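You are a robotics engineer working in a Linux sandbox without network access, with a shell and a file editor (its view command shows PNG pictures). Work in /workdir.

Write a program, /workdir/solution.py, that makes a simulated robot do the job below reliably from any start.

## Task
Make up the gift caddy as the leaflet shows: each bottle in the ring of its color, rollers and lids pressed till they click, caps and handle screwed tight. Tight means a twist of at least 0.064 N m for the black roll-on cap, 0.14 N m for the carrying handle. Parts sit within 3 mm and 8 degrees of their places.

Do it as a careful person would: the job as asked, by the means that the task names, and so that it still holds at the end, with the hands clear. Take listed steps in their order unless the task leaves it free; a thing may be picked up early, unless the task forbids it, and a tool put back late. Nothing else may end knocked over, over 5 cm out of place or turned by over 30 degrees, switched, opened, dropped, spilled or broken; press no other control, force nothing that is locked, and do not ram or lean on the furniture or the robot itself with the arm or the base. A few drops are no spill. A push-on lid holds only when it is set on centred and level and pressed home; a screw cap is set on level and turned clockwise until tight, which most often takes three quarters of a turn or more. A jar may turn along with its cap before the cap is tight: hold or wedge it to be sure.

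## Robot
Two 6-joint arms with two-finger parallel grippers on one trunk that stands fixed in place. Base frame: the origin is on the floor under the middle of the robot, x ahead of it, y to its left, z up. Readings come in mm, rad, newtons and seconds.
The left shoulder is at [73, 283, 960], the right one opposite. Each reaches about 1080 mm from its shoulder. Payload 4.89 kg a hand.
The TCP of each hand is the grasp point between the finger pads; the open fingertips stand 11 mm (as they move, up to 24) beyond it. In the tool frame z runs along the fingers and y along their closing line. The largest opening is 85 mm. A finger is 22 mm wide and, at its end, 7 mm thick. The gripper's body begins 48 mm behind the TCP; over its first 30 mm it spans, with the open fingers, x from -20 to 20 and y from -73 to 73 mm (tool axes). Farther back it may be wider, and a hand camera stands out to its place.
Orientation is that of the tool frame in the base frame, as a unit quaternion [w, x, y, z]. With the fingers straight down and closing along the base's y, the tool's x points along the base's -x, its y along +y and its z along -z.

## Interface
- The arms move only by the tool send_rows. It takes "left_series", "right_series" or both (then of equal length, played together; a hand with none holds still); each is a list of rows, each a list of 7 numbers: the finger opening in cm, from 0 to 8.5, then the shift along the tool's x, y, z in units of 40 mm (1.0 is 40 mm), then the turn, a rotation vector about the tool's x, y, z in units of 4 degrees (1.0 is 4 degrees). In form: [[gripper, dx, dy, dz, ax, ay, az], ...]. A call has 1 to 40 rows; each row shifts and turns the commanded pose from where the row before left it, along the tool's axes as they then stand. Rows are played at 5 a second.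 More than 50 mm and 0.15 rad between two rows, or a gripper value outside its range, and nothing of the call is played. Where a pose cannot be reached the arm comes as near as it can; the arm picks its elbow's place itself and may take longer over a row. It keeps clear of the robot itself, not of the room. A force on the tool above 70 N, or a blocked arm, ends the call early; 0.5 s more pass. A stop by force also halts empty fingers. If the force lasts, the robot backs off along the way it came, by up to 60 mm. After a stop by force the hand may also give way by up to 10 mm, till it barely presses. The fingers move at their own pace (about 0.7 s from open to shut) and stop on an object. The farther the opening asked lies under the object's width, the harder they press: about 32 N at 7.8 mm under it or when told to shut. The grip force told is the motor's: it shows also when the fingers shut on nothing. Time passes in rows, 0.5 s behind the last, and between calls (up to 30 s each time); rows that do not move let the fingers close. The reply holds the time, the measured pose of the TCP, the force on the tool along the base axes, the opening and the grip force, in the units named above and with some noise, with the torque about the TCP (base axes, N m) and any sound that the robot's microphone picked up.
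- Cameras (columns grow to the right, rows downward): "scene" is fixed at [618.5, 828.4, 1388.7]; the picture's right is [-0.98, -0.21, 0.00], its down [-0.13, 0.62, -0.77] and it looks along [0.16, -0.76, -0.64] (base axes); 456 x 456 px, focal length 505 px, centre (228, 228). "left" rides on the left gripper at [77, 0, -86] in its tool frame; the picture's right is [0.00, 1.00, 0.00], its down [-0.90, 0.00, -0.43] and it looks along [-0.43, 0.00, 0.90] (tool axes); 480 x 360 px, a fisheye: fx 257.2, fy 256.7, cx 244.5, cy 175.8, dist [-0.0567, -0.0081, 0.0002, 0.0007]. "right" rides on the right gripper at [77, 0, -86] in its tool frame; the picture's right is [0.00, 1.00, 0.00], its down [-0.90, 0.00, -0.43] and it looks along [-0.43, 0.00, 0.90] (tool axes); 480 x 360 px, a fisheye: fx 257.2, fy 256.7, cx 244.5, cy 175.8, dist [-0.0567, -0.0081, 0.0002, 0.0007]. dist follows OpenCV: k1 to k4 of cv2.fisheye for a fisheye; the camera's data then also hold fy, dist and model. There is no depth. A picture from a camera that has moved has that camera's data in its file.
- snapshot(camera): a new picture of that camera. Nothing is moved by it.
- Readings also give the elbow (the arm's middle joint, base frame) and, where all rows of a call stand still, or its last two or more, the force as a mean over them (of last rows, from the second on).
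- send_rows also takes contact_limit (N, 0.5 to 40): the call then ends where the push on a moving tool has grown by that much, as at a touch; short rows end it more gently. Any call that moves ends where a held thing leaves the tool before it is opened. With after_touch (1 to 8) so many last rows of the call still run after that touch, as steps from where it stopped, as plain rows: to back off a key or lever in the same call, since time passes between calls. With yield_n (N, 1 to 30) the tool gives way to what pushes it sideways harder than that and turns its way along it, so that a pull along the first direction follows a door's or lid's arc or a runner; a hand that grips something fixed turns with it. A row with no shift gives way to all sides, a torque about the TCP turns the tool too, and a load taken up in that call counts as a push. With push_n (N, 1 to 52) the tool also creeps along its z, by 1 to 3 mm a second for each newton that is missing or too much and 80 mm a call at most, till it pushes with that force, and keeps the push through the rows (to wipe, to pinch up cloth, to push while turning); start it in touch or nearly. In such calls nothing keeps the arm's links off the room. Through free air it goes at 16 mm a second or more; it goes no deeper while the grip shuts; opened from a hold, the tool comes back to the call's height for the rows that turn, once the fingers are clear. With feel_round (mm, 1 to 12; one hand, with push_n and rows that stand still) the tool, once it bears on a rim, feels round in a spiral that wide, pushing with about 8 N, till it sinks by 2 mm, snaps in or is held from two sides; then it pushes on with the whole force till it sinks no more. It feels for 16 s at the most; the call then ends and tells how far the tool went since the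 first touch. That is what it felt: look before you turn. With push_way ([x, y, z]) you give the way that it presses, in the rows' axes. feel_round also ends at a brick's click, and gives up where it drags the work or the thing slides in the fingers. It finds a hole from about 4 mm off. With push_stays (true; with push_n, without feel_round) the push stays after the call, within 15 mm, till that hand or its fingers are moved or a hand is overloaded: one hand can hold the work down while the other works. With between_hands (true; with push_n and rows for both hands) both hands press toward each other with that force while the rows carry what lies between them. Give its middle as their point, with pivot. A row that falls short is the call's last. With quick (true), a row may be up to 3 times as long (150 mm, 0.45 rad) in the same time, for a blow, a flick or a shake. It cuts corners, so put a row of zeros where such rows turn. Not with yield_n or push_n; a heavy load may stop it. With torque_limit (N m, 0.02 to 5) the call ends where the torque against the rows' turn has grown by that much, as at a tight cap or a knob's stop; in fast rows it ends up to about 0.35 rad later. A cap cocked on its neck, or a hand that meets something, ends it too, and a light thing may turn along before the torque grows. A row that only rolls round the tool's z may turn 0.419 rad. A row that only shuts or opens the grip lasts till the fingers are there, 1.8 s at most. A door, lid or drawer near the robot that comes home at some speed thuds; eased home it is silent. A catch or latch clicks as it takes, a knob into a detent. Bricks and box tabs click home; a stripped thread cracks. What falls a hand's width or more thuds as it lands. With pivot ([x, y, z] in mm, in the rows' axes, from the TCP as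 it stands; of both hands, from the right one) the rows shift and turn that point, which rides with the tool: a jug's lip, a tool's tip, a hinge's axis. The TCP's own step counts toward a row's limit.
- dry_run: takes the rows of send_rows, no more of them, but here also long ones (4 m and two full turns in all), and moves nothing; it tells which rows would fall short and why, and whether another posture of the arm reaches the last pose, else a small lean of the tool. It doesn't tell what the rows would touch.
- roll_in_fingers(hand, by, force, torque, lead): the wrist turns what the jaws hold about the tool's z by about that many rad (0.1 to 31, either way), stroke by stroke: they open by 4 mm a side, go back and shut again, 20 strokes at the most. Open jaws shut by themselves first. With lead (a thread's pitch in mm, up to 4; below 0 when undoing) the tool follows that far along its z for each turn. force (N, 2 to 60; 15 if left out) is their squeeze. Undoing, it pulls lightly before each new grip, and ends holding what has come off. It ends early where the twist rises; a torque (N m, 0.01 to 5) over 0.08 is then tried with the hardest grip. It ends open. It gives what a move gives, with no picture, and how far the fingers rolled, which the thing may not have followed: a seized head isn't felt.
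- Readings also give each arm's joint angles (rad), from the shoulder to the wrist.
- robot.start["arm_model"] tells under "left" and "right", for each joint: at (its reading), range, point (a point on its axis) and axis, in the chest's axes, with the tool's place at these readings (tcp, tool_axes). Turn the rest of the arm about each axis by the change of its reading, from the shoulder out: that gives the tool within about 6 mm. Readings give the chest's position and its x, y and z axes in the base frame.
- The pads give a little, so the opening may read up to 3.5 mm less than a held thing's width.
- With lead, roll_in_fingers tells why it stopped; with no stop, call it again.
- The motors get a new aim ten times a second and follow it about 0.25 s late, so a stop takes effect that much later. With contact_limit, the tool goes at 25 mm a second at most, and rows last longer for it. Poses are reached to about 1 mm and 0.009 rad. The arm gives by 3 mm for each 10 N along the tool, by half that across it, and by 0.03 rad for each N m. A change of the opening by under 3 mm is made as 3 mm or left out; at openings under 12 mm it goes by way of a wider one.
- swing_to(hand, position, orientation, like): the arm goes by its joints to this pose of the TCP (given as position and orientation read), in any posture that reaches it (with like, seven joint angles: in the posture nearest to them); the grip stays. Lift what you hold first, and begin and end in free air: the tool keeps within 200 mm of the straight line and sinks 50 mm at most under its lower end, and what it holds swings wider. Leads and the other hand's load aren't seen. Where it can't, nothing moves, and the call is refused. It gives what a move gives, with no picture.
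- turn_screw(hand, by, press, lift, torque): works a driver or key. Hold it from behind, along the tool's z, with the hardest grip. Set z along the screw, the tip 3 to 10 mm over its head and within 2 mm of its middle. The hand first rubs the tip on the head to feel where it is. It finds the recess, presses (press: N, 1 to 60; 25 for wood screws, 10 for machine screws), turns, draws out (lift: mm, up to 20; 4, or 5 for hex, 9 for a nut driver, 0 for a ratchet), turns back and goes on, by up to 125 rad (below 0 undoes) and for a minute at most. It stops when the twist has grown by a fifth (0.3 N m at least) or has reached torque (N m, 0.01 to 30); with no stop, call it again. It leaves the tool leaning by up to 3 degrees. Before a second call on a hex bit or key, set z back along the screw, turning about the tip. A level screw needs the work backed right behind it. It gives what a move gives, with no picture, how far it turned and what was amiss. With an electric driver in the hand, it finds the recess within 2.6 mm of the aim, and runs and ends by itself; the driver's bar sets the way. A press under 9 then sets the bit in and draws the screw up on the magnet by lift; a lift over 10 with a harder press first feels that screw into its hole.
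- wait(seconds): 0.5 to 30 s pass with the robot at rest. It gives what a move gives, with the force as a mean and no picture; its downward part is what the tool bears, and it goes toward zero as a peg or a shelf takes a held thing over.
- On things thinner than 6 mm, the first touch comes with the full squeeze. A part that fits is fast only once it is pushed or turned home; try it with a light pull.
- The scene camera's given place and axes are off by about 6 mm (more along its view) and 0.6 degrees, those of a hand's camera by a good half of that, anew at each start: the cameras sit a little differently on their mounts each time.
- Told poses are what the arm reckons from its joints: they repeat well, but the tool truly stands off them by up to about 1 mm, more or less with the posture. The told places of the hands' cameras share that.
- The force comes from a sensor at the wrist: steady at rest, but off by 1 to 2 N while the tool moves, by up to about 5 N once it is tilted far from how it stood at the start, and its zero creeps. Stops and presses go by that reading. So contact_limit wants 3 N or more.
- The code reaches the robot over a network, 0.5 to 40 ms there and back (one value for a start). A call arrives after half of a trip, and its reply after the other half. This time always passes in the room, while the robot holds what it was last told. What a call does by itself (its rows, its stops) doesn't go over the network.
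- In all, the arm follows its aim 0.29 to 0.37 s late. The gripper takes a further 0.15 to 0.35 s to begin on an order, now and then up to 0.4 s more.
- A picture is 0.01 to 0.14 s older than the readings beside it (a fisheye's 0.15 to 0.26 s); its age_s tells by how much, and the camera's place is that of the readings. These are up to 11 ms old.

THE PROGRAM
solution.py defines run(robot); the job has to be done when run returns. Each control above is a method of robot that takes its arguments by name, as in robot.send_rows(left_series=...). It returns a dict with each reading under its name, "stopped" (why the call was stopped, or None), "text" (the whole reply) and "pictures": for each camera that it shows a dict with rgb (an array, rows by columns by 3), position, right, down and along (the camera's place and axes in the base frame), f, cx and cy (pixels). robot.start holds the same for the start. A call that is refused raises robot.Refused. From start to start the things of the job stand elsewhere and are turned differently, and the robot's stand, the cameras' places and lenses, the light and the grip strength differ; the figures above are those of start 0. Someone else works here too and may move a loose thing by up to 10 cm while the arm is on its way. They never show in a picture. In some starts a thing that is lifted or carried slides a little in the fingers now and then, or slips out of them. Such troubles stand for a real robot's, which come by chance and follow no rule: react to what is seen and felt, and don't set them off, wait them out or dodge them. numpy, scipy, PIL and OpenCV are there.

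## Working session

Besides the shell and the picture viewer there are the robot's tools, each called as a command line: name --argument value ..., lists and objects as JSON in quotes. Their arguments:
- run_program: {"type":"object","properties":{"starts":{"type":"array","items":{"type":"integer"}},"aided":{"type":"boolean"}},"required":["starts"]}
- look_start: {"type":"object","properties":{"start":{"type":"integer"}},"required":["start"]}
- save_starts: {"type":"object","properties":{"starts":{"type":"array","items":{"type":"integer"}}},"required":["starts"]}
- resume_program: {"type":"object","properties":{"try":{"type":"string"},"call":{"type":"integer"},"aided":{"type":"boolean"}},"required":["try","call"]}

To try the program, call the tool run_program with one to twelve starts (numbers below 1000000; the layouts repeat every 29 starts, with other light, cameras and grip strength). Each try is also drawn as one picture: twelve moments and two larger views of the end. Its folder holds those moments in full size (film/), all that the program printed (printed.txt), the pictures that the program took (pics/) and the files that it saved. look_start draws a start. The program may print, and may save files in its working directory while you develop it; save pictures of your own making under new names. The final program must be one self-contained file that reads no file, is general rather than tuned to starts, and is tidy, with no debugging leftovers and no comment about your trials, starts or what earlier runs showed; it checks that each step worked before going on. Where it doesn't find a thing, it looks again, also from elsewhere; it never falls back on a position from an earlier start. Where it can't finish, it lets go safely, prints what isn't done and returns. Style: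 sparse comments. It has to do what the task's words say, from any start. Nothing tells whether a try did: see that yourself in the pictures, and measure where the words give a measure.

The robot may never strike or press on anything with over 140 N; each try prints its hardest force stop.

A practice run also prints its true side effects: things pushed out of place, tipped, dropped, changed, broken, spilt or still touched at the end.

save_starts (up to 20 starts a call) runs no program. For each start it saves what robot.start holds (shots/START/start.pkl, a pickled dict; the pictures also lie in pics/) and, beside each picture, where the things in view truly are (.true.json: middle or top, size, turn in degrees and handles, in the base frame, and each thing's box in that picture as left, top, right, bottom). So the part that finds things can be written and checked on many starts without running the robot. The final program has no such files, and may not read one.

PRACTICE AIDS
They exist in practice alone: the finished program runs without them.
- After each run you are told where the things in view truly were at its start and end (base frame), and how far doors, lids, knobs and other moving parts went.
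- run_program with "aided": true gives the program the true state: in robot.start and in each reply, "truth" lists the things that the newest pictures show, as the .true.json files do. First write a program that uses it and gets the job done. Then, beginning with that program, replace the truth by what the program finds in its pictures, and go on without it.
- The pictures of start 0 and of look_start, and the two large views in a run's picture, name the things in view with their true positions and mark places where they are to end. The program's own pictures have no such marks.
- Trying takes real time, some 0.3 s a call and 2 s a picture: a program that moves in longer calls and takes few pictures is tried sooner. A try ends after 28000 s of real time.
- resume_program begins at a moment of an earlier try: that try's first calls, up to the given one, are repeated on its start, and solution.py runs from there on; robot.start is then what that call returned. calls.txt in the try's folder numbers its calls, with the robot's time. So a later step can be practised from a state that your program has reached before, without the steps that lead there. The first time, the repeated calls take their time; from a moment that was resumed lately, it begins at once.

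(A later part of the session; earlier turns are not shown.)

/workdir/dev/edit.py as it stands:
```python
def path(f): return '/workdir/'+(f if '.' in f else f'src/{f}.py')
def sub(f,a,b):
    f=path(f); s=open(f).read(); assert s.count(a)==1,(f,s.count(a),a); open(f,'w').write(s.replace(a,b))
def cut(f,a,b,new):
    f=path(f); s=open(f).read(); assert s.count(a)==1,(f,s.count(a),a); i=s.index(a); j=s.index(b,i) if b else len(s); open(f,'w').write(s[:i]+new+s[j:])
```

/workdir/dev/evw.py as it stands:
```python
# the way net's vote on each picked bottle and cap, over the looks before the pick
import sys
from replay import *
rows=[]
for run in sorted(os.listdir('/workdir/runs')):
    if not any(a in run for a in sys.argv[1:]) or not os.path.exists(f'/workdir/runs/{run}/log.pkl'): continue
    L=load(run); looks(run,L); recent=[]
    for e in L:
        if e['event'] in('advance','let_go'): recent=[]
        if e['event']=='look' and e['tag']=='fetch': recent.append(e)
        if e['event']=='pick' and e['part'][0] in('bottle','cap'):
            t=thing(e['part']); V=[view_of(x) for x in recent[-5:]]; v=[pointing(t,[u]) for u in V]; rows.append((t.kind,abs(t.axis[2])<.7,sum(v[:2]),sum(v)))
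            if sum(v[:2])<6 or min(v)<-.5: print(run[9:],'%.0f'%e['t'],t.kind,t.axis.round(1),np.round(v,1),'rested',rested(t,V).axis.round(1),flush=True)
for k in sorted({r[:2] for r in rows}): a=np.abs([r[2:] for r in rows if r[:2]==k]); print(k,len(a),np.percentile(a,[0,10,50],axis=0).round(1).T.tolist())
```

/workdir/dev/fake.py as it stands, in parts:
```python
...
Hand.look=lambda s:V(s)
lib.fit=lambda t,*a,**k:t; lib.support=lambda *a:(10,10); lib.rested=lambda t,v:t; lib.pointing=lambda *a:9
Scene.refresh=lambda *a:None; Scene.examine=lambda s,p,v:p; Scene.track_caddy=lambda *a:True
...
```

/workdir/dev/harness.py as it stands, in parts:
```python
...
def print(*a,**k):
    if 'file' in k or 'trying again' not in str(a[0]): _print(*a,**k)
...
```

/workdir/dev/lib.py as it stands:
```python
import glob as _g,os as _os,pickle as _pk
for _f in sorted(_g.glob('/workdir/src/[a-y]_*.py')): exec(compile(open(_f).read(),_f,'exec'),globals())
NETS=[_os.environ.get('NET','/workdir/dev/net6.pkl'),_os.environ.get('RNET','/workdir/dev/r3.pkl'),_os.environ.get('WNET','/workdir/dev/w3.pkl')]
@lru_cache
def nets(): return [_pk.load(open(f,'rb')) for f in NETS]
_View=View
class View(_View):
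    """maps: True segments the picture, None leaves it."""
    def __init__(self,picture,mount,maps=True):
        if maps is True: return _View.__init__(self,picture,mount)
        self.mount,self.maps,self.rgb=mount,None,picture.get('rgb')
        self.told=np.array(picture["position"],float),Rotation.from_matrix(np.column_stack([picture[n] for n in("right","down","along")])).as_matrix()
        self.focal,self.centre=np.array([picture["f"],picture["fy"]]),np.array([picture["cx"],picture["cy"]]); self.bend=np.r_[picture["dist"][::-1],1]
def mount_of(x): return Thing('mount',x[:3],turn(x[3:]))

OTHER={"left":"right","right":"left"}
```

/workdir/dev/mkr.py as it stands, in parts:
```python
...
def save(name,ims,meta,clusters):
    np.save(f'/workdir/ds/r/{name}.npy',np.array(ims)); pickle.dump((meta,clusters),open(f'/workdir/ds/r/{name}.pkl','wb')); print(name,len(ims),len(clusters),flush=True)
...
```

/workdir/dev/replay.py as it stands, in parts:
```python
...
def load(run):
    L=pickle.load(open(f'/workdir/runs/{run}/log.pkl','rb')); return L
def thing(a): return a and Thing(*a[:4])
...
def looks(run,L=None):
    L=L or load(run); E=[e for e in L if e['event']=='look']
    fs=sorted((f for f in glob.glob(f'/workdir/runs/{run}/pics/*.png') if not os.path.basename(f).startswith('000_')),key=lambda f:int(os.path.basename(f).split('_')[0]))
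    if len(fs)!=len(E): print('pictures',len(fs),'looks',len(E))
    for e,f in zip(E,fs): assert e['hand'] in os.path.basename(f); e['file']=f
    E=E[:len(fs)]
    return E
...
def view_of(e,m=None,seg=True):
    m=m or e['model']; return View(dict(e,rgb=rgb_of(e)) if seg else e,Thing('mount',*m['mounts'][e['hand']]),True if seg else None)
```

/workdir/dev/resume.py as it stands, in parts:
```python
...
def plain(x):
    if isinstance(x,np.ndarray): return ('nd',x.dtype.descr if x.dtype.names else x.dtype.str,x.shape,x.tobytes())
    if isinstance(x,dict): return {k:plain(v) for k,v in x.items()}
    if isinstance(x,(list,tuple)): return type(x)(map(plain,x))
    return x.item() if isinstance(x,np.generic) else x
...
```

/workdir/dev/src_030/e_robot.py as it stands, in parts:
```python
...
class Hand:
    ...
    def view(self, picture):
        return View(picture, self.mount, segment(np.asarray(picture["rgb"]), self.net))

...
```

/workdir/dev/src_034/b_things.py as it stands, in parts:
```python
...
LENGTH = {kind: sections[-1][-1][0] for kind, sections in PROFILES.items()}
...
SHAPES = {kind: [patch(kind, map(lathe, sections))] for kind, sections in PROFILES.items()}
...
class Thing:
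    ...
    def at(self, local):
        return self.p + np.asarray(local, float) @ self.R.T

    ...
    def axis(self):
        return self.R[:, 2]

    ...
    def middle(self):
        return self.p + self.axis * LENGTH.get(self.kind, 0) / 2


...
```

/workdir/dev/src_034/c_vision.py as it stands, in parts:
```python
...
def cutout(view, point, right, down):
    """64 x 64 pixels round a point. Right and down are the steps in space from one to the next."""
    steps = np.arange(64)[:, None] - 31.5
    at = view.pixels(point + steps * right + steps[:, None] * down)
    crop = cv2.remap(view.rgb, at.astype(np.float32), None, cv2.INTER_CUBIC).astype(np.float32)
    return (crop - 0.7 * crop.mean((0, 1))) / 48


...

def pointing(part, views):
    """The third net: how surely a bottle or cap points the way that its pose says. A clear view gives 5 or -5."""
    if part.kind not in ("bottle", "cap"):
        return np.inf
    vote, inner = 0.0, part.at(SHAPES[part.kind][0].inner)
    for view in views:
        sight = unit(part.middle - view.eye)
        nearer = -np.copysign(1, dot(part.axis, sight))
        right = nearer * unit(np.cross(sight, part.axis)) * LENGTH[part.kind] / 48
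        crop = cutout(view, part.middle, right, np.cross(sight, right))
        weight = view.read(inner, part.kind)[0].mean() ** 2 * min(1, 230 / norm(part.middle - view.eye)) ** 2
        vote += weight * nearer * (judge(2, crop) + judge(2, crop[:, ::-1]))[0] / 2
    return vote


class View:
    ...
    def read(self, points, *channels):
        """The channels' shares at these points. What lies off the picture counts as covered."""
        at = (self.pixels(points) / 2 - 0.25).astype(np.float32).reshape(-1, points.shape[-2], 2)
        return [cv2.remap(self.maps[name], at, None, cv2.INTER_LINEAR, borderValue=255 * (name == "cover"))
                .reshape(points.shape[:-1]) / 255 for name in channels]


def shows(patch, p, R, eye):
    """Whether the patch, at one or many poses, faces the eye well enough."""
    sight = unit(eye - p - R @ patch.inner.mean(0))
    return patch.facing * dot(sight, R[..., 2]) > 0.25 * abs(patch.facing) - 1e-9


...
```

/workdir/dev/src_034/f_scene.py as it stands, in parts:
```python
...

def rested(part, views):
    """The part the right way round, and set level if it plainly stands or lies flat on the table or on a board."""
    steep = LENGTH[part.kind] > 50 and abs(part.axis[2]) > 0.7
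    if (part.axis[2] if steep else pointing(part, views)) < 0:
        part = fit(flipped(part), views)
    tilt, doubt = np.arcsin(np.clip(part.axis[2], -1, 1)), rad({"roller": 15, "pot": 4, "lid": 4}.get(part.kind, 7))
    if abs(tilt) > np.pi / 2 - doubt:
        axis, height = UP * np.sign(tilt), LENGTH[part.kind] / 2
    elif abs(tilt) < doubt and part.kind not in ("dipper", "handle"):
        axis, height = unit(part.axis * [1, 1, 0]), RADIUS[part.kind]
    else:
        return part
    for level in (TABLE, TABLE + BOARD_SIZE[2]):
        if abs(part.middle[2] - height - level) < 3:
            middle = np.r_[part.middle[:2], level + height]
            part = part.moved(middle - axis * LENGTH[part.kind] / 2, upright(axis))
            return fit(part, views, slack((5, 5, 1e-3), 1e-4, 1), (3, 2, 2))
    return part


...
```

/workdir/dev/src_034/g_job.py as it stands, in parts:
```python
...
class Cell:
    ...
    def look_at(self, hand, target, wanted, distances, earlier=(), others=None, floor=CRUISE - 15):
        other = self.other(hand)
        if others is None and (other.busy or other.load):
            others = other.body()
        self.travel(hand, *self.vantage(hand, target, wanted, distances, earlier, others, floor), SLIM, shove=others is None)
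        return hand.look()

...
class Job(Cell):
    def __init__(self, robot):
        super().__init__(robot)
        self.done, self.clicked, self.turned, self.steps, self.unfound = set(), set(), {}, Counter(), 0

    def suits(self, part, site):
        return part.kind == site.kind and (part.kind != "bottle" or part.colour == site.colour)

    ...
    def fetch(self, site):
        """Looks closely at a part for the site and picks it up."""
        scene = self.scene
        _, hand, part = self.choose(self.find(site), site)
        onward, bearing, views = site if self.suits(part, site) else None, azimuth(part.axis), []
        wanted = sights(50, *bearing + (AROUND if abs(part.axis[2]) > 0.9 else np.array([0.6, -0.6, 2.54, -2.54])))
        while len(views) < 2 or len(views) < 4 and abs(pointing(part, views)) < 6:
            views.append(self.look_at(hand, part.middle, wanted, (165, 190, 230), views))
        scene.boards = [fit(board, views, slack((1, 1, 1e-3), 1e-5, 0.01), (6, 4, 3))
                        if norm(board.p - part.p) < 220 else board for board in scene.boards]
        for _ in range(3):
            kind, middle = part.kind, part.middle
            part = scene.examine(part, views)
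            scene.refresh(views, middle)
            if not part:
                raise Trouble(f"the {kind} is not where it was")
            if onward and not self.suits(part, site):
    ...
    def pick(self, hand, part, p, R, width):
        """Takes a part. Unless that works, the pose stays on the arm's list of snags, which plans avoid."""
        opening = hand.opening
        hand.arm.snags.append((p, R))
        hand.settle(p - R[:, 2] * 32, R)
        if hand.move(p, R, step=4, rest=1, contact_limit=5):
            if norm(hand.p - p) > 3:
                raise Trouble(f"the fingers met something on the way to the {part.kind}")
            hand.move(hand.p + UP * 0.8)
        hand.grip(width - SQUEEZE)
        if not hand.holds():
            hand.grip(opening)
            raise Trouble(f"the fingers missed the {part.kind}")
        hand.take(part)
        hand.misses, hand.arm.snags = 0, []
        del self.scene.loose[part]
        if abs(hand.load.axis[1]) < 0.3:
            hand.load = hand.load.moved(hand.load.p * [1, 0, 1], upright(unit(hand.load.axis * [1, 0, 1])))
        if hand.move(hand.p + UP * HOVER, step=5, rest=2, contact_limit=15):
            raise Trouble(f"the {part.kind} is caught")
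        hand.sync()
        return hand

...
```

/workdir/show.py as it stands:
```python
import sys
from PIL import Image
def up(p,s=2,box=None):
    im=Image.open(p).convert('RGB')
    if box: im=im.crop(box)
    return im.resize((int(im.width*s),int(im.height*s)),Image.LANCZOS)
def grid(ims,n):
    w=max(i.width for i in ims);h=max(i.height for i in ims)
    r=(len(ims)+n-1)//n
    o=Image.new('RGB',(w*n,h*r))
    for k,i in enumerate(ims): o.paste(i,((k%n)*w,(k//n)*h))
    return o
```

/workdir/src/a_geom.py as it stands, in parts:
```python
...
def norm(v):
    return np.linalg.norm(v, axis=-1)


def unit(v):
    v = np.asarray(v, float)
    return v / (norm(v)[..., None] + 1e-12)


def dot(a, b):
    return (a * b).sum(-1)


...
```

View /workdir/v/a.png

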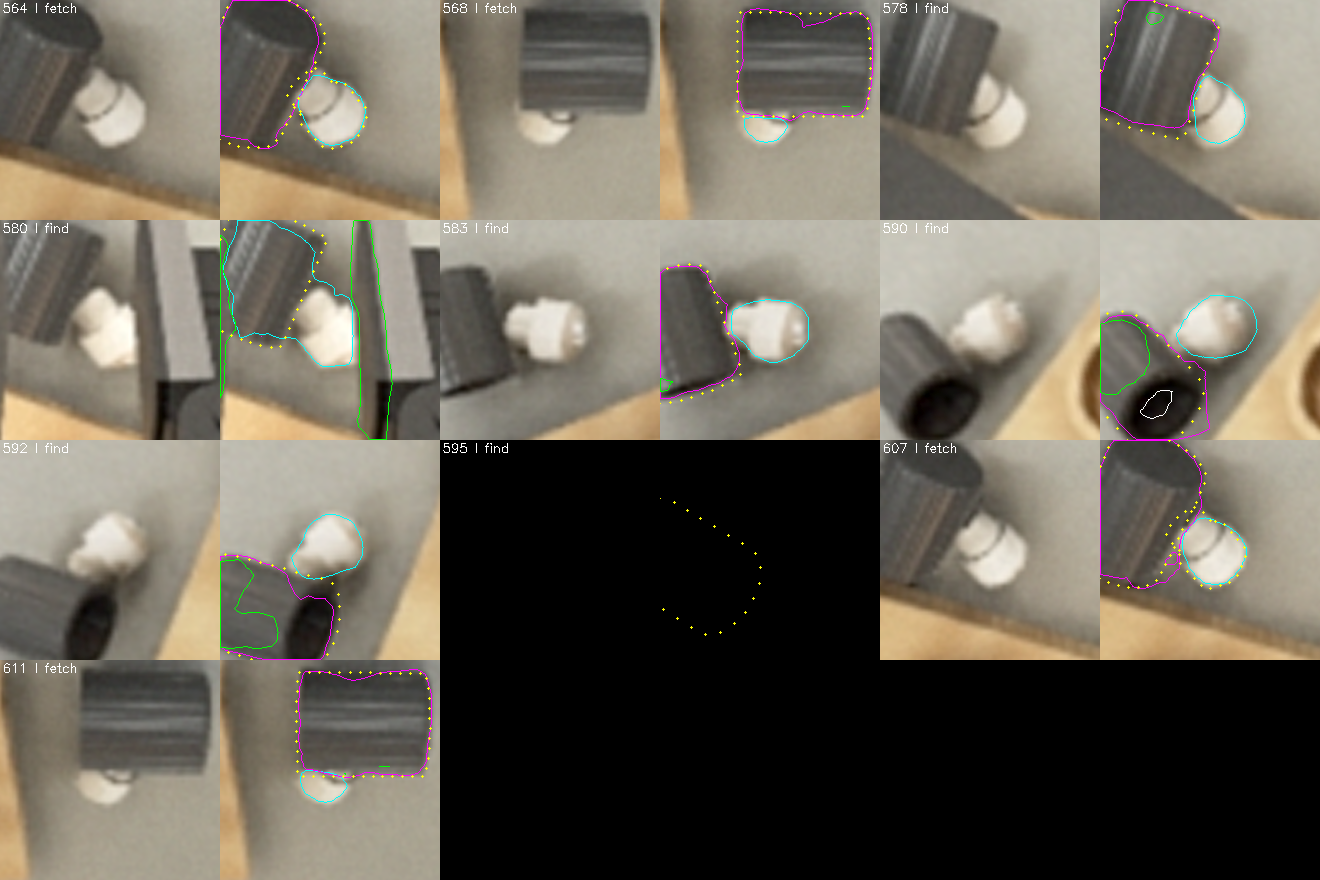

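```bash
cd /workdir/dev; export OPENBLAS_NUM_THREADS=1; for s in 139 142 143 148; do echo == $s; grep -E -B3 -A3 "TROUBLE" ../runs/034_start$s/log.txt | grep -v "#" | cut -c1-170 | head -32; done; echo == 145; grep -E -B7 -A8 "TROUBLE" ../runs/034_start145/log.txt | cut -c1-170; echo == 147; sed -n '/-- handle/,$p' ../runs/034_start147/log.txt | grep -v stroke | cut -c1-170 | head -50
```

```text
== 139
1552.3   stroke 9.4+0.13 twist 0.55 drift 0.05 60 -55 5 z 840.7
1559.8  confirm cap [1.08, 0.03, -3.33] tilt 0.4 agree 0.78 merit 1.33
1559.8 -- citrus cap (84, 46) real 2410 cpu 78
1566.6 TROUBLE the cap is not where it was
1572.3 -- citrus cap (84, 46) real 2421 cpu 79
1619.9 TROUBLE the cap is not where it was
1625.7 -- citrus cap (84, 46) real 2472 cpu 82
1688.3 pick left cap [777.5, 189.3, 752.7] [0.04, -1.0, -0.0] lean 15 open 43.6
1698.8  got 26.0
== 142
 316.0 -- green roller (-28, 46) real 416 cpu 27
 328.2 pick left roller [840.5, 264.3, 758.0] [-0.27, -0.96, 0.0] lean 45 open 34
 337.0 TROUBLE the fingers missed the roller
 342.2 -- green roller (-28, 46) real 445 cpu 28
 355.1 TROUBLE the roller is not where it was
 358.3 -- green roller (-28, 46) real 460 cpu 30
 379.1 pick left roller [809.4, 328.3, 758.0] [0.96, 0.3, -0.0] lean 15 open 26
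 388.9  got 15.8
== 143
 120.3 put down [680.0, 480.0, 753.0] [1.0, 0.0, 0.0]
 120.3 -- lavender bottle (-84, 46) real 197 cpu 27
 131.1 TROUBLE the bottle is not where it was
 133.9 -- lavender bottle (-84, 46) real 209 cpu 28
 163.9 pick left bottle [731.5, 481.8, 753.0] [1.0, 0.0, 0.0] lean 30 open 44
 174.8  got 25.6
--
 342.9 -- lavender roller (-84, 46) real 454 cpu 38
 357.1 pick right roller [792.2, 273.5, 758.0] [-0.61, -0.79, 0.0] lean 45 open 34
 363.4 TROUBLE stopped in row 3 (right hand): the held thing left the tool; the commanded pose is now the measured one
 366.1 -- lavender roller (-84, 46) real 478 cpu 39
 385.2 pick left roller [795.7, 276.1, 758.0] [-0.3, -0.95, 0.0] lean 45 open 34
 395.6  got 15.6
--
 597.3 -- citrus roller (84, 46) real 738 cpu 48
 626.0 pick left roller [801.5, 146.4, 748.0] [-0.99, -0.14, 0.0] lean 0 open 27
 631.3 TROUBLE the fingers met something on the way to the roller
 633.8 -- citrus roller (84, 46) real 794 cpu 63
 659.5 pick left roller [801.7, 146.2, 748.0] [-0.99, -0.16, 0.0] lean 0 open 28
 669.9  got 22.0
== 148
 179.8 -- rose bottle (28, 46) real 252 cpu 22
 197.2 pick left bottle [980.0, 304.8, 753.0] [1.0, -0.05, 0.0] lean 0 open 44
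 205.6 TROUBLE the bottle slipped out of the fingers
 210.9 -- rose bottle (28, 46) real 290 cpu 30
 247.4 pick left bottle [977.3, 304.6, 753.0] [1.0, -0.05, 0.0] lean 0 open 44
 258.1  got 25.6
--
1727.2 pick right handle [841.7, -327.7, 757.2] [0.56, -0.83, -0.03] lean 17 open 30
1737.4  got 12.0
1739.8 TROUBLE the handle slipped out of the fingers
1745.2 -- handle (0, 0) real 2454 cpu 114
1793.8 pick right handle [815.7, -236.6, 762.1] [0.19, -0.98, 0.09] lean 25 open 30
1804.4  got 12.0
== 145
1744.6  screw left lean 0 stroke 5.2 hold None
1775.1   stroke 0.0+5.24 twist 0.01 drift -0.02 2 -0 1 -1 2 1 -2 -1 -2 z 894.9
1799.4   stroke 5.2+5.24 twist 0.00 drift 0.02 4 3 3 3 4 2 4 -0 2 z 894.0
1822.2   stroke 10.5+5.24 twist 0.04 drift 0.01 3 3 6 5 4 3 5 -4 1 z 892.7
1846.8   stroke 15.7+5.24 twist 0.03 drift 0.00 3 5 4 3 4 5 3 -3 0 z 893.4
1878.7   stroke 20.9+4.19 twist 0.26 drift -0.00 3 2 5 4 3 2 3 2 3 3 2 3 3 3 2 1 0 1 8 13 22 26 -26 -0 z 890.7
1882.6  confirm handle [0.88, 0.55, 0.26] tilt 0.3 agree 0.58 merit 0.99
1882.6 TROUBLE the handle is not screwed home
1888.3 -- handle (0, 0) real 2714 cpu 90
1888.3  screw left lean 0 stroke 5.2 hold None
1910.3   stroke 25.1+0.13 twist 0.41 drift -0.01 46 -41 -1 z 890.5
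1916.2  confirm handle [0.73, 0.31, -0.48] tilt 1.4 agree 0.75 merit 1.15
1939.4  confirm cap [0.06, -0.09, -0.41] tilt 0.5 agree 0.74 merit 1.34
1939.4  confirm cap [0.85, 0.34, -0.36] tilt 0.5 agree 0.77 merit 1.41
1939.4  confirm cap [0.52, 0.49, -0.71] tilt 0.6 agree 0.54 merit 0.90
1939.4  confirm cap [0.84, 0.7, -0.79] tilt 0.7 agree 0.62 merit 1.00
== 147
1689.4 -- handle (0, 0) real 2350 cpu 97
1700.5 pick right handle [921.9, -399.9, 756.8] [-0.16, 0.97, 0.2] lean 33 open 22
1710.4  got 11.9
1723.6  gauge dp [-0.1, 0.02, -0.02] da 0.0 target [0.46, 0.04] agree [0.6, 0.47, 0.61, 0.69]
1726.5  gauge dp [-0.14, 0.02, 0.13] da 0.0 target [0.1, -0.1] agree [0.7, 0.34, 0.66, 0.68]
1730.7    #1052 probe r [780.9, -26.1, 841.0] F [1.18, -2.02, 0.62] Tz 0.2 w 11.9  
1732.7    #1053 probe r [780.7, -26.4, 838.1] F [0.88, -2.22, 4.38] Tz 0.18 w 11.9  
1733.6    #1054 probe r [780.9, -26.1, 841.1] F [1.1, -2.1, -0.1] Tz 0.2 w 11.9  
1734.8    #1055 probe r [781.6, -25.6, 840.9] F [1.19, -2.29, -0.02] Tz 0.2 w 11.9  
1736.8    #1056 probe r [781.7, -25.7, 838.3] F [1.06, -2.26, 3.76] Tz 0.2 w 11.9  
1737.7    #1057 probe r [781.5, -25.6, 840.9] F [1.2, -1.9, -0.1] Tz 0.16 w 11.9  
1738.9    #1058 probe r [780.0, -26.7, 841.1] F [1.16, -2.07, 0.58] Tz 0.22 w 11.9  
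1741.0    #1059 probe r [779.9, -26.7, 838.3] F [0.73, -2.3, 4.59] Tz 0.19 w 11.9  
1741.8    #1060 probe r [780.0, -26.7, 841.2] F [1.3, -2.0, 0.0] Tz 0.19 w 11.9  
1743.1    #1061 probe r [781.7, -27.0, 840.9] F [0.99, -2.08, 0.0] Tz 0.17 w 11.9  
1745.1    #1062 probe r [781.6, -27.0, 838.3] F [0.7, -2.19, 4.05] Tz 0.23 w 11.9  
1745.9    #1063 probe r [781.6, -26.8, 841.1] F [0.8, -2.0, 0.0] Tz 0.18 w 11.9  
1747.2    #1064 probe r [781.2, -25.9, 840.9] F [1.22, -2.18, 0.11] Tz 0.23 w 11.9  
1749.2    #1065 probe r [781.4, -25.5, 838.0] F [1.18, -2.15, 4.42] Tz 0.16 w 11.9  
1750.1    #1066 probe r [781.5, -25.6, 841.2] F [1.3, -2.0, 0.4] Tz 0.19 w 11.9  
1751.3    #1067 probe r [781.1, -27.1, 841.1] F [1.31, -2.04, 0.13] Tz 0.2 w 11.9  
1753.4    #1068 probe r [781.0, -27.1, 838.2] F [0.89, -2.31, 3.89] Tz 0.24 w 11.9  
1754.2    #1069 probe r [780.9, -26.9, 841.1] F [1.1, -2.1, 0.1] Tz 0.18 w 11.9  
1755.4    #1070 probe r [780.7, -26.1, 841.0] F [1.2, -2.01, -0.21] Tz 0.22 w 11.9  
1757.5    #1071 probe r [780.4, -26.1, 838.2] F [0.79, -2.46, 3.46] Tz 0.23 w 11.9  
1758.3    #1072 probe r [780.2, -26.1, 840.9] F [1.1, -2.1, -0.1] Tz 0.17 w 11.9  
1759.6    #1073 probe r [782.5, -25.9, 841.0] F [1.06, -2.3, 0.21] Tz 0.2 w 11.9  
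1761.6    #1074 probe r [783.0, -25.9, 837.5] F [2.44, -2.66, 2.78] Tz 0.26 w 11.9  
1762.5    #1075 probe r [782.7, -25.9, 840.8] F [1.1, -2.7, 0.1] Tz 0.24 w 11.9  
1763.7    #1076 probe r [779.8, -26.7, 840.9] F [1.38, -2.44, 0.06] Tz 0.2 w 11.9  
1765.8    #1077 probe r [779.5, -26.5, 838.4] F [0.95, -2.57, 4.13] Tz 0.22 w 11.9  
1766.6    #1078 probe r [779.6, -26.5, 841.3] F [1.4, -2.2, 0.1] Tz 0.21 w 11.9  
1767.8    #1079 probe r [783.0, -26.5, 840.9] F [0.95, -2.18, 0.34] Tz 0.23 w 11.9  
1769.9    #1080 probe r [782.9, -26.4, 837.5] F [1.69, -1.87, 2.94] Tz 0.18 w 11.9  
1770.7    #1081 probe r [782.7, -26.4, 840.3] F [0.7, -2.4, 0.5] Tz 0.19 w 11.9  
1772.0    #1082 probe r [782.2, -25.5, 840.4] F [0.86, -2.66, 0.2] Tz 0.24 w 11.9  
1774.0    #1083 probe r [782.3, -25.6, 838.2] F [0.82, -2.5, 3.97] Tz 0.24 w 11.9  
1774.9    #1084 probe r [782.1, -25.6, 840.9] F [0.9, -2.3, 0.4] Tz 0.2 w 11.9  
1776.1    #1085 probe r [779.5, -27.3, 841.1] F [1.38, -2.09, 0.21] Tz 0.19 w 11.9  
1778.2    #1086 probe r [779.3, -27.1, 838.2] F [0.89, -2.46, 4.63] Tz 0.2 w 11.9  
1779.1    #1087 probe r [780.0, -28.0, 840.9] F [1.2, -2.0, 0.2] Tz 0.18 w 11.9  
1780.4    #1088 probe r [779.8, -25.6, 841.0] F [1.26, -2.16, 0.18] Tz 0.2 w 11.9  
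1782.4    #1089 probe r [779.5, -25.8, 838.2] F [1.0, -2.58, 4.41] Tz 0.24 w 11.9  
1783.3    #1090 probe r [779.6, -25.7, 840.2] F [1.1, -2.2, 0.0] Tz 0.22 w 11.9  
1784.5    #1091 probe r [782.0, -27.9, 840.3] F [1.09, -2.14, 0.27] Tz 0.22 w 11.9  
1786.6    #1092 probe r [781.8, -27.7, 838.4] F [0.7, -2.27, 4.39] Tz 0.22 w 11.9  
1787.4    #1093 probe r [781.9, -27.9, 841.3] F [0.8, -1.9, 0.5] Tz 0.18 w 11.9  
1788.6    #1094 probe r [781.1, -24.7, 841.2] F [1.1, -2.14, 0.14] Tz 0.18 w 11.9  
1790.7    #1095 probe r [781.0, -24.7, 838.2] F [1.01, -2.25, 3.67] Tz 0.2 w 11.9  
1791.5    #1096 probe r [781.0, -24.6, 841.0] F [1.3, -2.4, 0.5] Tz 0.22 w 11.9  
```

```bash
cd /workdir/dev; export OPENBLAS_NUM_THREADS=1; sed -n '/-- handle/,$p' ../runs/034_start147/log.txt | grep -v stroke | cut -c1-170 | sed -n 51,75p; S=45 python ev.py 034_start147 1711 1727 2; tail -2 t7.log
```

```text
1792.8    #1097 probe r [783.4, -26.7, 840.6] F [1.07, -2.05, 0.14] Tz 0.19 w 11.9  
1794.8    #1098 probe r [783.6, -26.4, 836.3] F [1.27, -1.23, 0.7] Tz 0.23 w 11.9  
1796.5    #1099 probe r [783.3, -26.3, 831.6] F [-0.29, -2.39, -0.67] Tz 0.21 w 11.9  
1800.4  confirm handle [1.97, 0.21, 0.01] tilt 0.6 agree 0.77 merit 1.20
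1800.4 -- handle (0, 0) real 2503 cpu 99
1947.8  confirm handle [-0.1, -0.51, -1.4] tilt 0.3 agree 0.76 merit 1.23
1968.3  confirm cap [1.02, 0.04, -0.36] tilt 1.1 agree 0.77 merit 1.41
1968.3  confirm cap [0.57, -0.03, -0.01] tilt 0.9 agree 0.66 merit 1.27
1968.3  confirm cap [-0.38, 0.96, 0.08] tilt 2.0 agree 0.60 merit 1.07
1968.3  confirm cap [0.09, -0.64, -0.52] tilt 1.7 agree 0.58 merit 0.90
1968.3  confirm lid [0.08, -0.2, -0.43] tilt 0.5 agree 0.68 merit 1.25
1968.3  confirm lid [0.07, -0.57, -0.51] tilt 0.9 agree 0.74 merit 1.30
1968.3  confirm lid [0.81, -0.48, -0.47] tilt 0.5 agree 0.76 merit 1.30
1968.3  confirm dipper [1.04, -0.41, 0.51] tilt 1.1 agree 0.44 merit 0.50
1985.3  confirm handle [0.66, -0.13, 0.84] tilt 0.3 agree 0.80 merit 1.10
1990.9 real 2757 cpu 103
1724 left [794.9 -21.4 857.9] [ 0.   -0.01  1.  ] []
1724 right [794.9 -21.4 857.9] [ 0.   -0.01  1.  ] []
1724 left [794.9 -21.4 857.9] [ 0.   -0.01  1.  ] []
1726 right [794.7 -22.7 838. ] [0. 0. 1.] []
1726 left [794.7 -22.7 838. ] [0. 0. 1.] []
8969 0.70 74 183 104 139 83 301 229 70 35 166 57 168 76 69 98 87 71 102 125
10772 0.80 68 167 94 121 76 288 218 65 33 159 53 150 71 65 92 80 65 93 113
```

View /workdir/v/a.png

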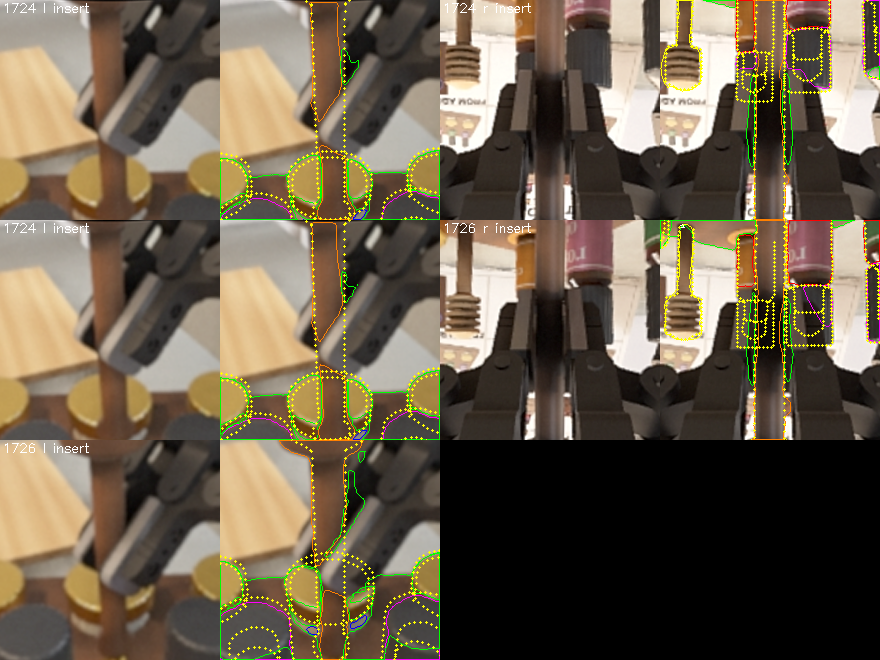

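```bash
cd /workdir/dev; export OPENBLAS_NUM_THREADS=1; python - <<'E'
from edit import *
sub('c_vision','def pointing(part, views):','''def exposure(part, view):
    """The share of a part that a view shows."""
    return view.read(part.at(SHAPES[part.kind][0].inner), part.kind)[0].mean()


def pointing(part, views):''')
sub('c_vision','    vote, inner = 0.0, part.at(SHAPES[part.kind][0].inner)\n','    vote = 0.0\n')
sub('c_vision','weight = view.read(inner, part.kind)[0].mean() ** 2 * min(1, 230 / norm(part.middle - view.eye)) ** 2','weight = (exposure(part, view) * min(1, 230 / norm(part.middle - view.eye))) ** 2')
sub('f_scene','def rested(part, views):','''def plain(part, views):
    """Whether two views show most of a part, and there is no doubt which way it points."""
    return sum(exposure(part, view) > 0.65 for view in views) > 1 and abs(pointing(part, views)) > 6


def rested(part, views):''')
sub('g_job','''        while len(views) < 2 or len(views) < 4 and abs(pointing(part, views)) < 6:
            views.append(self.look_at(hand, part.middle, wanted, (165, 190, 230), views))
''','''        while len(views) < 4 and not plain(part, views):
            views.append(self.look_at(hand, part.middle, wanted, (165, 190, 230), self.spent))
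            self.spent.append(views[-1])
''')
sub('g_job','''        self.done, self.clicked, self.turned, self.steps, self.unfound = set(), set(), {}, Counter(), 0
''','''        self.done, self.clicked, self.turned, self.steps, self.unfound = set(), set(), {}, Counter(), 0
        # The close views taken since the last good pick. A new try looks from other sides.
        self.spent = []
''')
sub('g_job','hand.misses, hand.arm.snags = 0, []','hand.misses, hand.arm.snags, self.spent = 0, [], []')
s=open('fake.py').read().replace("lib.pointing=lambda *a:9","lib.plain=lambda p,v:len(v)>1"); open('fake.py','w').write(s)
E
cat > evx.py <<'E'
# exposure of the fetched part in the first two looks of each fetch
import sys
from replay import *
R={}
for run in sorted(os.listdir('/workdir/runs')):
    if not any(a in run for a in sys.argv[1:]) or not os.path.exists(f'/workdir/runs/{run}/log.pkl'): continue
    L=load(run); looks(run,L); recent=[]
    for e in L:
        if e['event']=='advance': recent=[]
        if e['event']=='look' and e['tag']=='fetch': recent.append(e)
        if len(recent)==2 and e is recent[-1]:
            def off(a): return sum(norm(np.cross(thing(a).middle-x['position'],unit(x['along']*np.cos(.105)-x['down']*np.sin(.105)))) for x in recent)
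            part=thing(min(e['model']['loose'],key=off)); V=[view_of(x) for x in recent]; x=[exposure(part,v) for v in V]; R.setdefault(part.kind,[]).append(min(x))
            if not plain(part,V) and not(run.endswith('138') and e['t']>640 and part.kind=='roller'): print(run[9:],'%.0f'%e['t'],part.kind,np.round(x,2),round(pointing(part,V),1),flush=True)
for k,r in R.items(): print(k,len(r),np.percentile(r,[5,20,50]).round(2))
E
python evx.py 034
```

```text
138 568 roller [0.82 0.3 ] inf
138 611 roller [0.74 0.4 ] inf
142 324 roller [0.64 0.74] inf
142 355 roller [0. 0.] inf
142 1665 handle [0.42 0.4 ] inf
143 378 roller [0.62 0.65] inf
144 1037 cap [0.98 0.96] 0.2
144 1626 handle [0.58 0.42] inf
145 1661 dipper [0.76 0.63] inf
146 269 bottle [1.   0.91] 4.1
146 697 roller [0.64 0.69] inf
147 1654 dipper [0.71 0.61] inf
bottle 61 [0.91 0.97 0.99]
roller 75 [0.26 0.57 0.85]
cap 50 [0.86 0.97 0.99]
pot 36 [0.99 0.99 1.  ]
lid 36 [0.98 0.99 0.99]
dipper 12 [0.62 0.69 0.74]
handle 15 [0.41 0.85 0.9 ]
```

```bash
cd /workdir/dev; export OPENBLAS_NUM_THREADS=1; sed -i 's/exposure(part, view) > 0.65/exposure(part, view) > 0.55/' ../src/f_scene.py; python evw.py 034; python - <<'E'
from replay import *
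from show import grid
ims=[]
for run,t0,t1,kind in(('034_start144',1025,1060,'cap'),('034_start146',258,290,'bottle')):
    L=load(run); E=[e for e in looks(run,L) if t0<e['t']<t1 and e['tag']=='fetch']
    def off(a): return sum(norm(np.cross(thing(a).middle-x['position'],unit(x['along']*np.cos(.105)-x['down']*np.sin(.105)))) for x in E[:2])
    part=thing(min(E[1]['model']['loose'],key=off)); print(part.middle.round(1),part.axis.round(2),[(thing(e['part']).middle.round(1),thing(e['part']).axis.round(2)) for e in L if e['event']=='pick' and t0<e['t']<t1])
    for e in E:
        v=view_of(e); s=unit(part.middle-v.eye); n=-np.copysign(1,dot(part.axis,s)); r=n*unit(np.cross(s,part.axis))*LENGTH[kind]/48; c=cutout(v,part.middle,r,np.cross(s,r)); print(round(e['t']),round(pointing(part,[v]),1))
        ims.append(Image.fromarray(cv2.resize(np.clip((c-c.min())/np.ptp(c),0,1)**.7*255,(160,160),interpolation=cv2.INTER_CUBIC).clip(0,255).astype(np.uint8)))
grid(ims,8).save('/workdir/v/a.png')
E
```

```text
('bottle', np.False_) 36 [[10.5, 10.8, 11.0], [15.6, 16.1, 16.4]]
('bottle', np.True_) 24 [[9.9, 10.0, 10.5], [14.8, 14.9, 15.9]]
('cap', np.False_) 42 [[10.2, 10.5, 10.8], [15.6, 16.0, 16.2]]
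('cap', np.True_) 6 [[8.5, 9.0, 10.2], [11.0, 11.7, 14.7]]
[705.2 474.2 752.4] [-0.32  0.27  0.91] [(array([704.5, 473.1, 752.7]), array([-0.05,  1.  ,  0.  ]))]
1034 -0.6
1037 0.8
1040 2.5
1048 4.6
1052 4.9
[984.3 157.8 756.7] [ 0.91  0.1  -0.39] [(array([980.7, 155.7, 753. ]), array([0.98, 0.19, 0.  ]))]
265 5.3
269 -1.1
273 4.7
282 5.5
```

View /workdir/v/a.png

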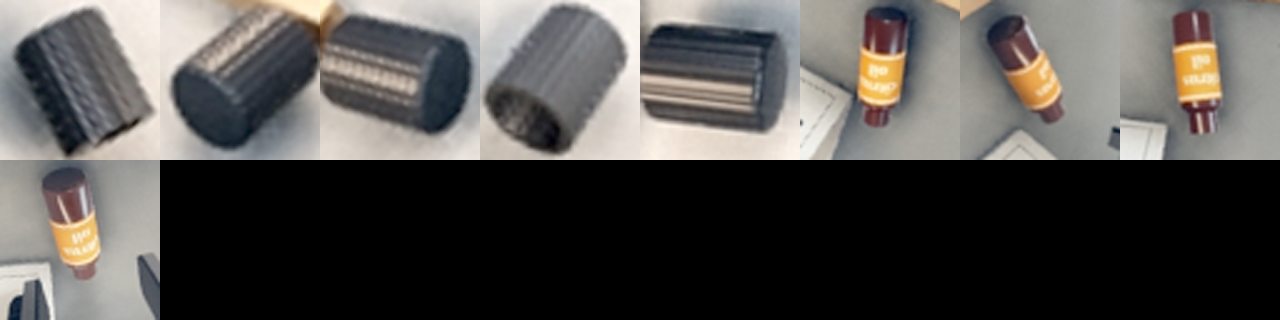

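```bash
cd /workdir; tail -n 5 dev/t7.log; ls -la dev/*.pkl; wc -l src/*; ps aux | grep -c "train.py"
```

```text
6138 0.50 84 206 121 164 101 342 305 80 44 187 69 187 88 82 114 95 72 112 145
7381 0.60 78 200 112 146 95 336 269 74 40 180 64 177 83 76 103 90 73 105 137
8969 0.70 74 183 104 139 83 301 229 70 35 166 57 168 76 69 98 87 71 102 125
10772 0.80 68 167 94 121 76 288 218 65 33 159 53 150 71 65 92 80 65 93 113
12695 0.90 62 160 82 109 64 256 182 60 29 152 48 141 64 59 85 72 62 83 105
-rw-r--r-- 1 agent agent   4602 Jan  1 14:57 dev/cal0.pkl
-rw-r--r-- 1 agent agent  43981 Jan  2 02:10 dev/evc.pkl
-rw-r--r-- 1 agent agent  41254 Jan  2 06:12 dev/fl_a.pkl
-rw-r--r-- 1 agent agent  40753 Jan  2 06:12 dev/fl_b.pkl
-rw-r--r-- 1 agent agent 497209 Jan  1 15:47 dev/net0.pkl
-rw-r--r-- 1 agent agent 497209 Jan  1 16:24 dev/net1.pkl
-rw-r--r-- 1 agent agent 497209 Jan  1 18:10 dev/net2.pkl
-rw-r--r-- 1 agent agent 497209 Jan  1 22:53 dev/net3.pkl
-rw-r--r-- 1 agent agent 974552 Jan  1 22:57 dev/net3w.pkl
-rw-r--r-- 1 agent agent 974552 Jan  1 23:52 dev/net4.pkl
-rw-r--r-- 1 agent agent 974552 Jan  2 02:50 dev/net5.pkl
-rw-r--r-- 1 agent agent 974552 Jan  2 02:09 dev/net5a.pkl
-rw-r--r-- 1 agent agent 974552 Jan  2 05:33 dev/net6.pkl
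-rw-r--r-- 1 agent agent 974552 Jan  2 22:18 dev/net7.pkl
-rw-r--r-- 1 agent agent 530155 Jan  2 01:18 dev/r1.pkl
-rw-r--r-- 1 agent agent 530155 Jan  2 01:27 dev/r2.pkl
-rw-r--r-- 1 agent agent 530155 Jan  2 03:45 dev/r3.pkl
-rw-r--r-- 1 agent agent    604 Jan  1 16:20 dev/rollerkeys.pkl
-rw-r--r-- 1 agent agent 169104 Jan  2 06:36 dev/w0.pkl
-rw-r--r-- 1 agent agent 169104 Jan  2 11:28 dev/w1a.pkl
-rw-r--r-- 1 agent agent 169104 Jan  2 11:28 dev/w1b.pkl
-rw-r--r-- 1 agent agent 169104 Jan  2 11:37 dev/w2a.pkl
-rw-r--r-- 1 agent agent 169104 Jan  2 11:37 dev/w2b.pkl
-rw-r--r-- 1 agent agent 169104 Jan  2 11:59 dev/w3.pkl
      0 src/__pycache__
    179 src/a_geom.py
    106 src/b_things.py
    389 src/c_vision.py
    325 src/d_plan.py
    138 src/e_robot.py
    205 src/f_scene.py
    655 src/g_job.py
   1997 total
2wc: src/__pycache__: Is a directory
```

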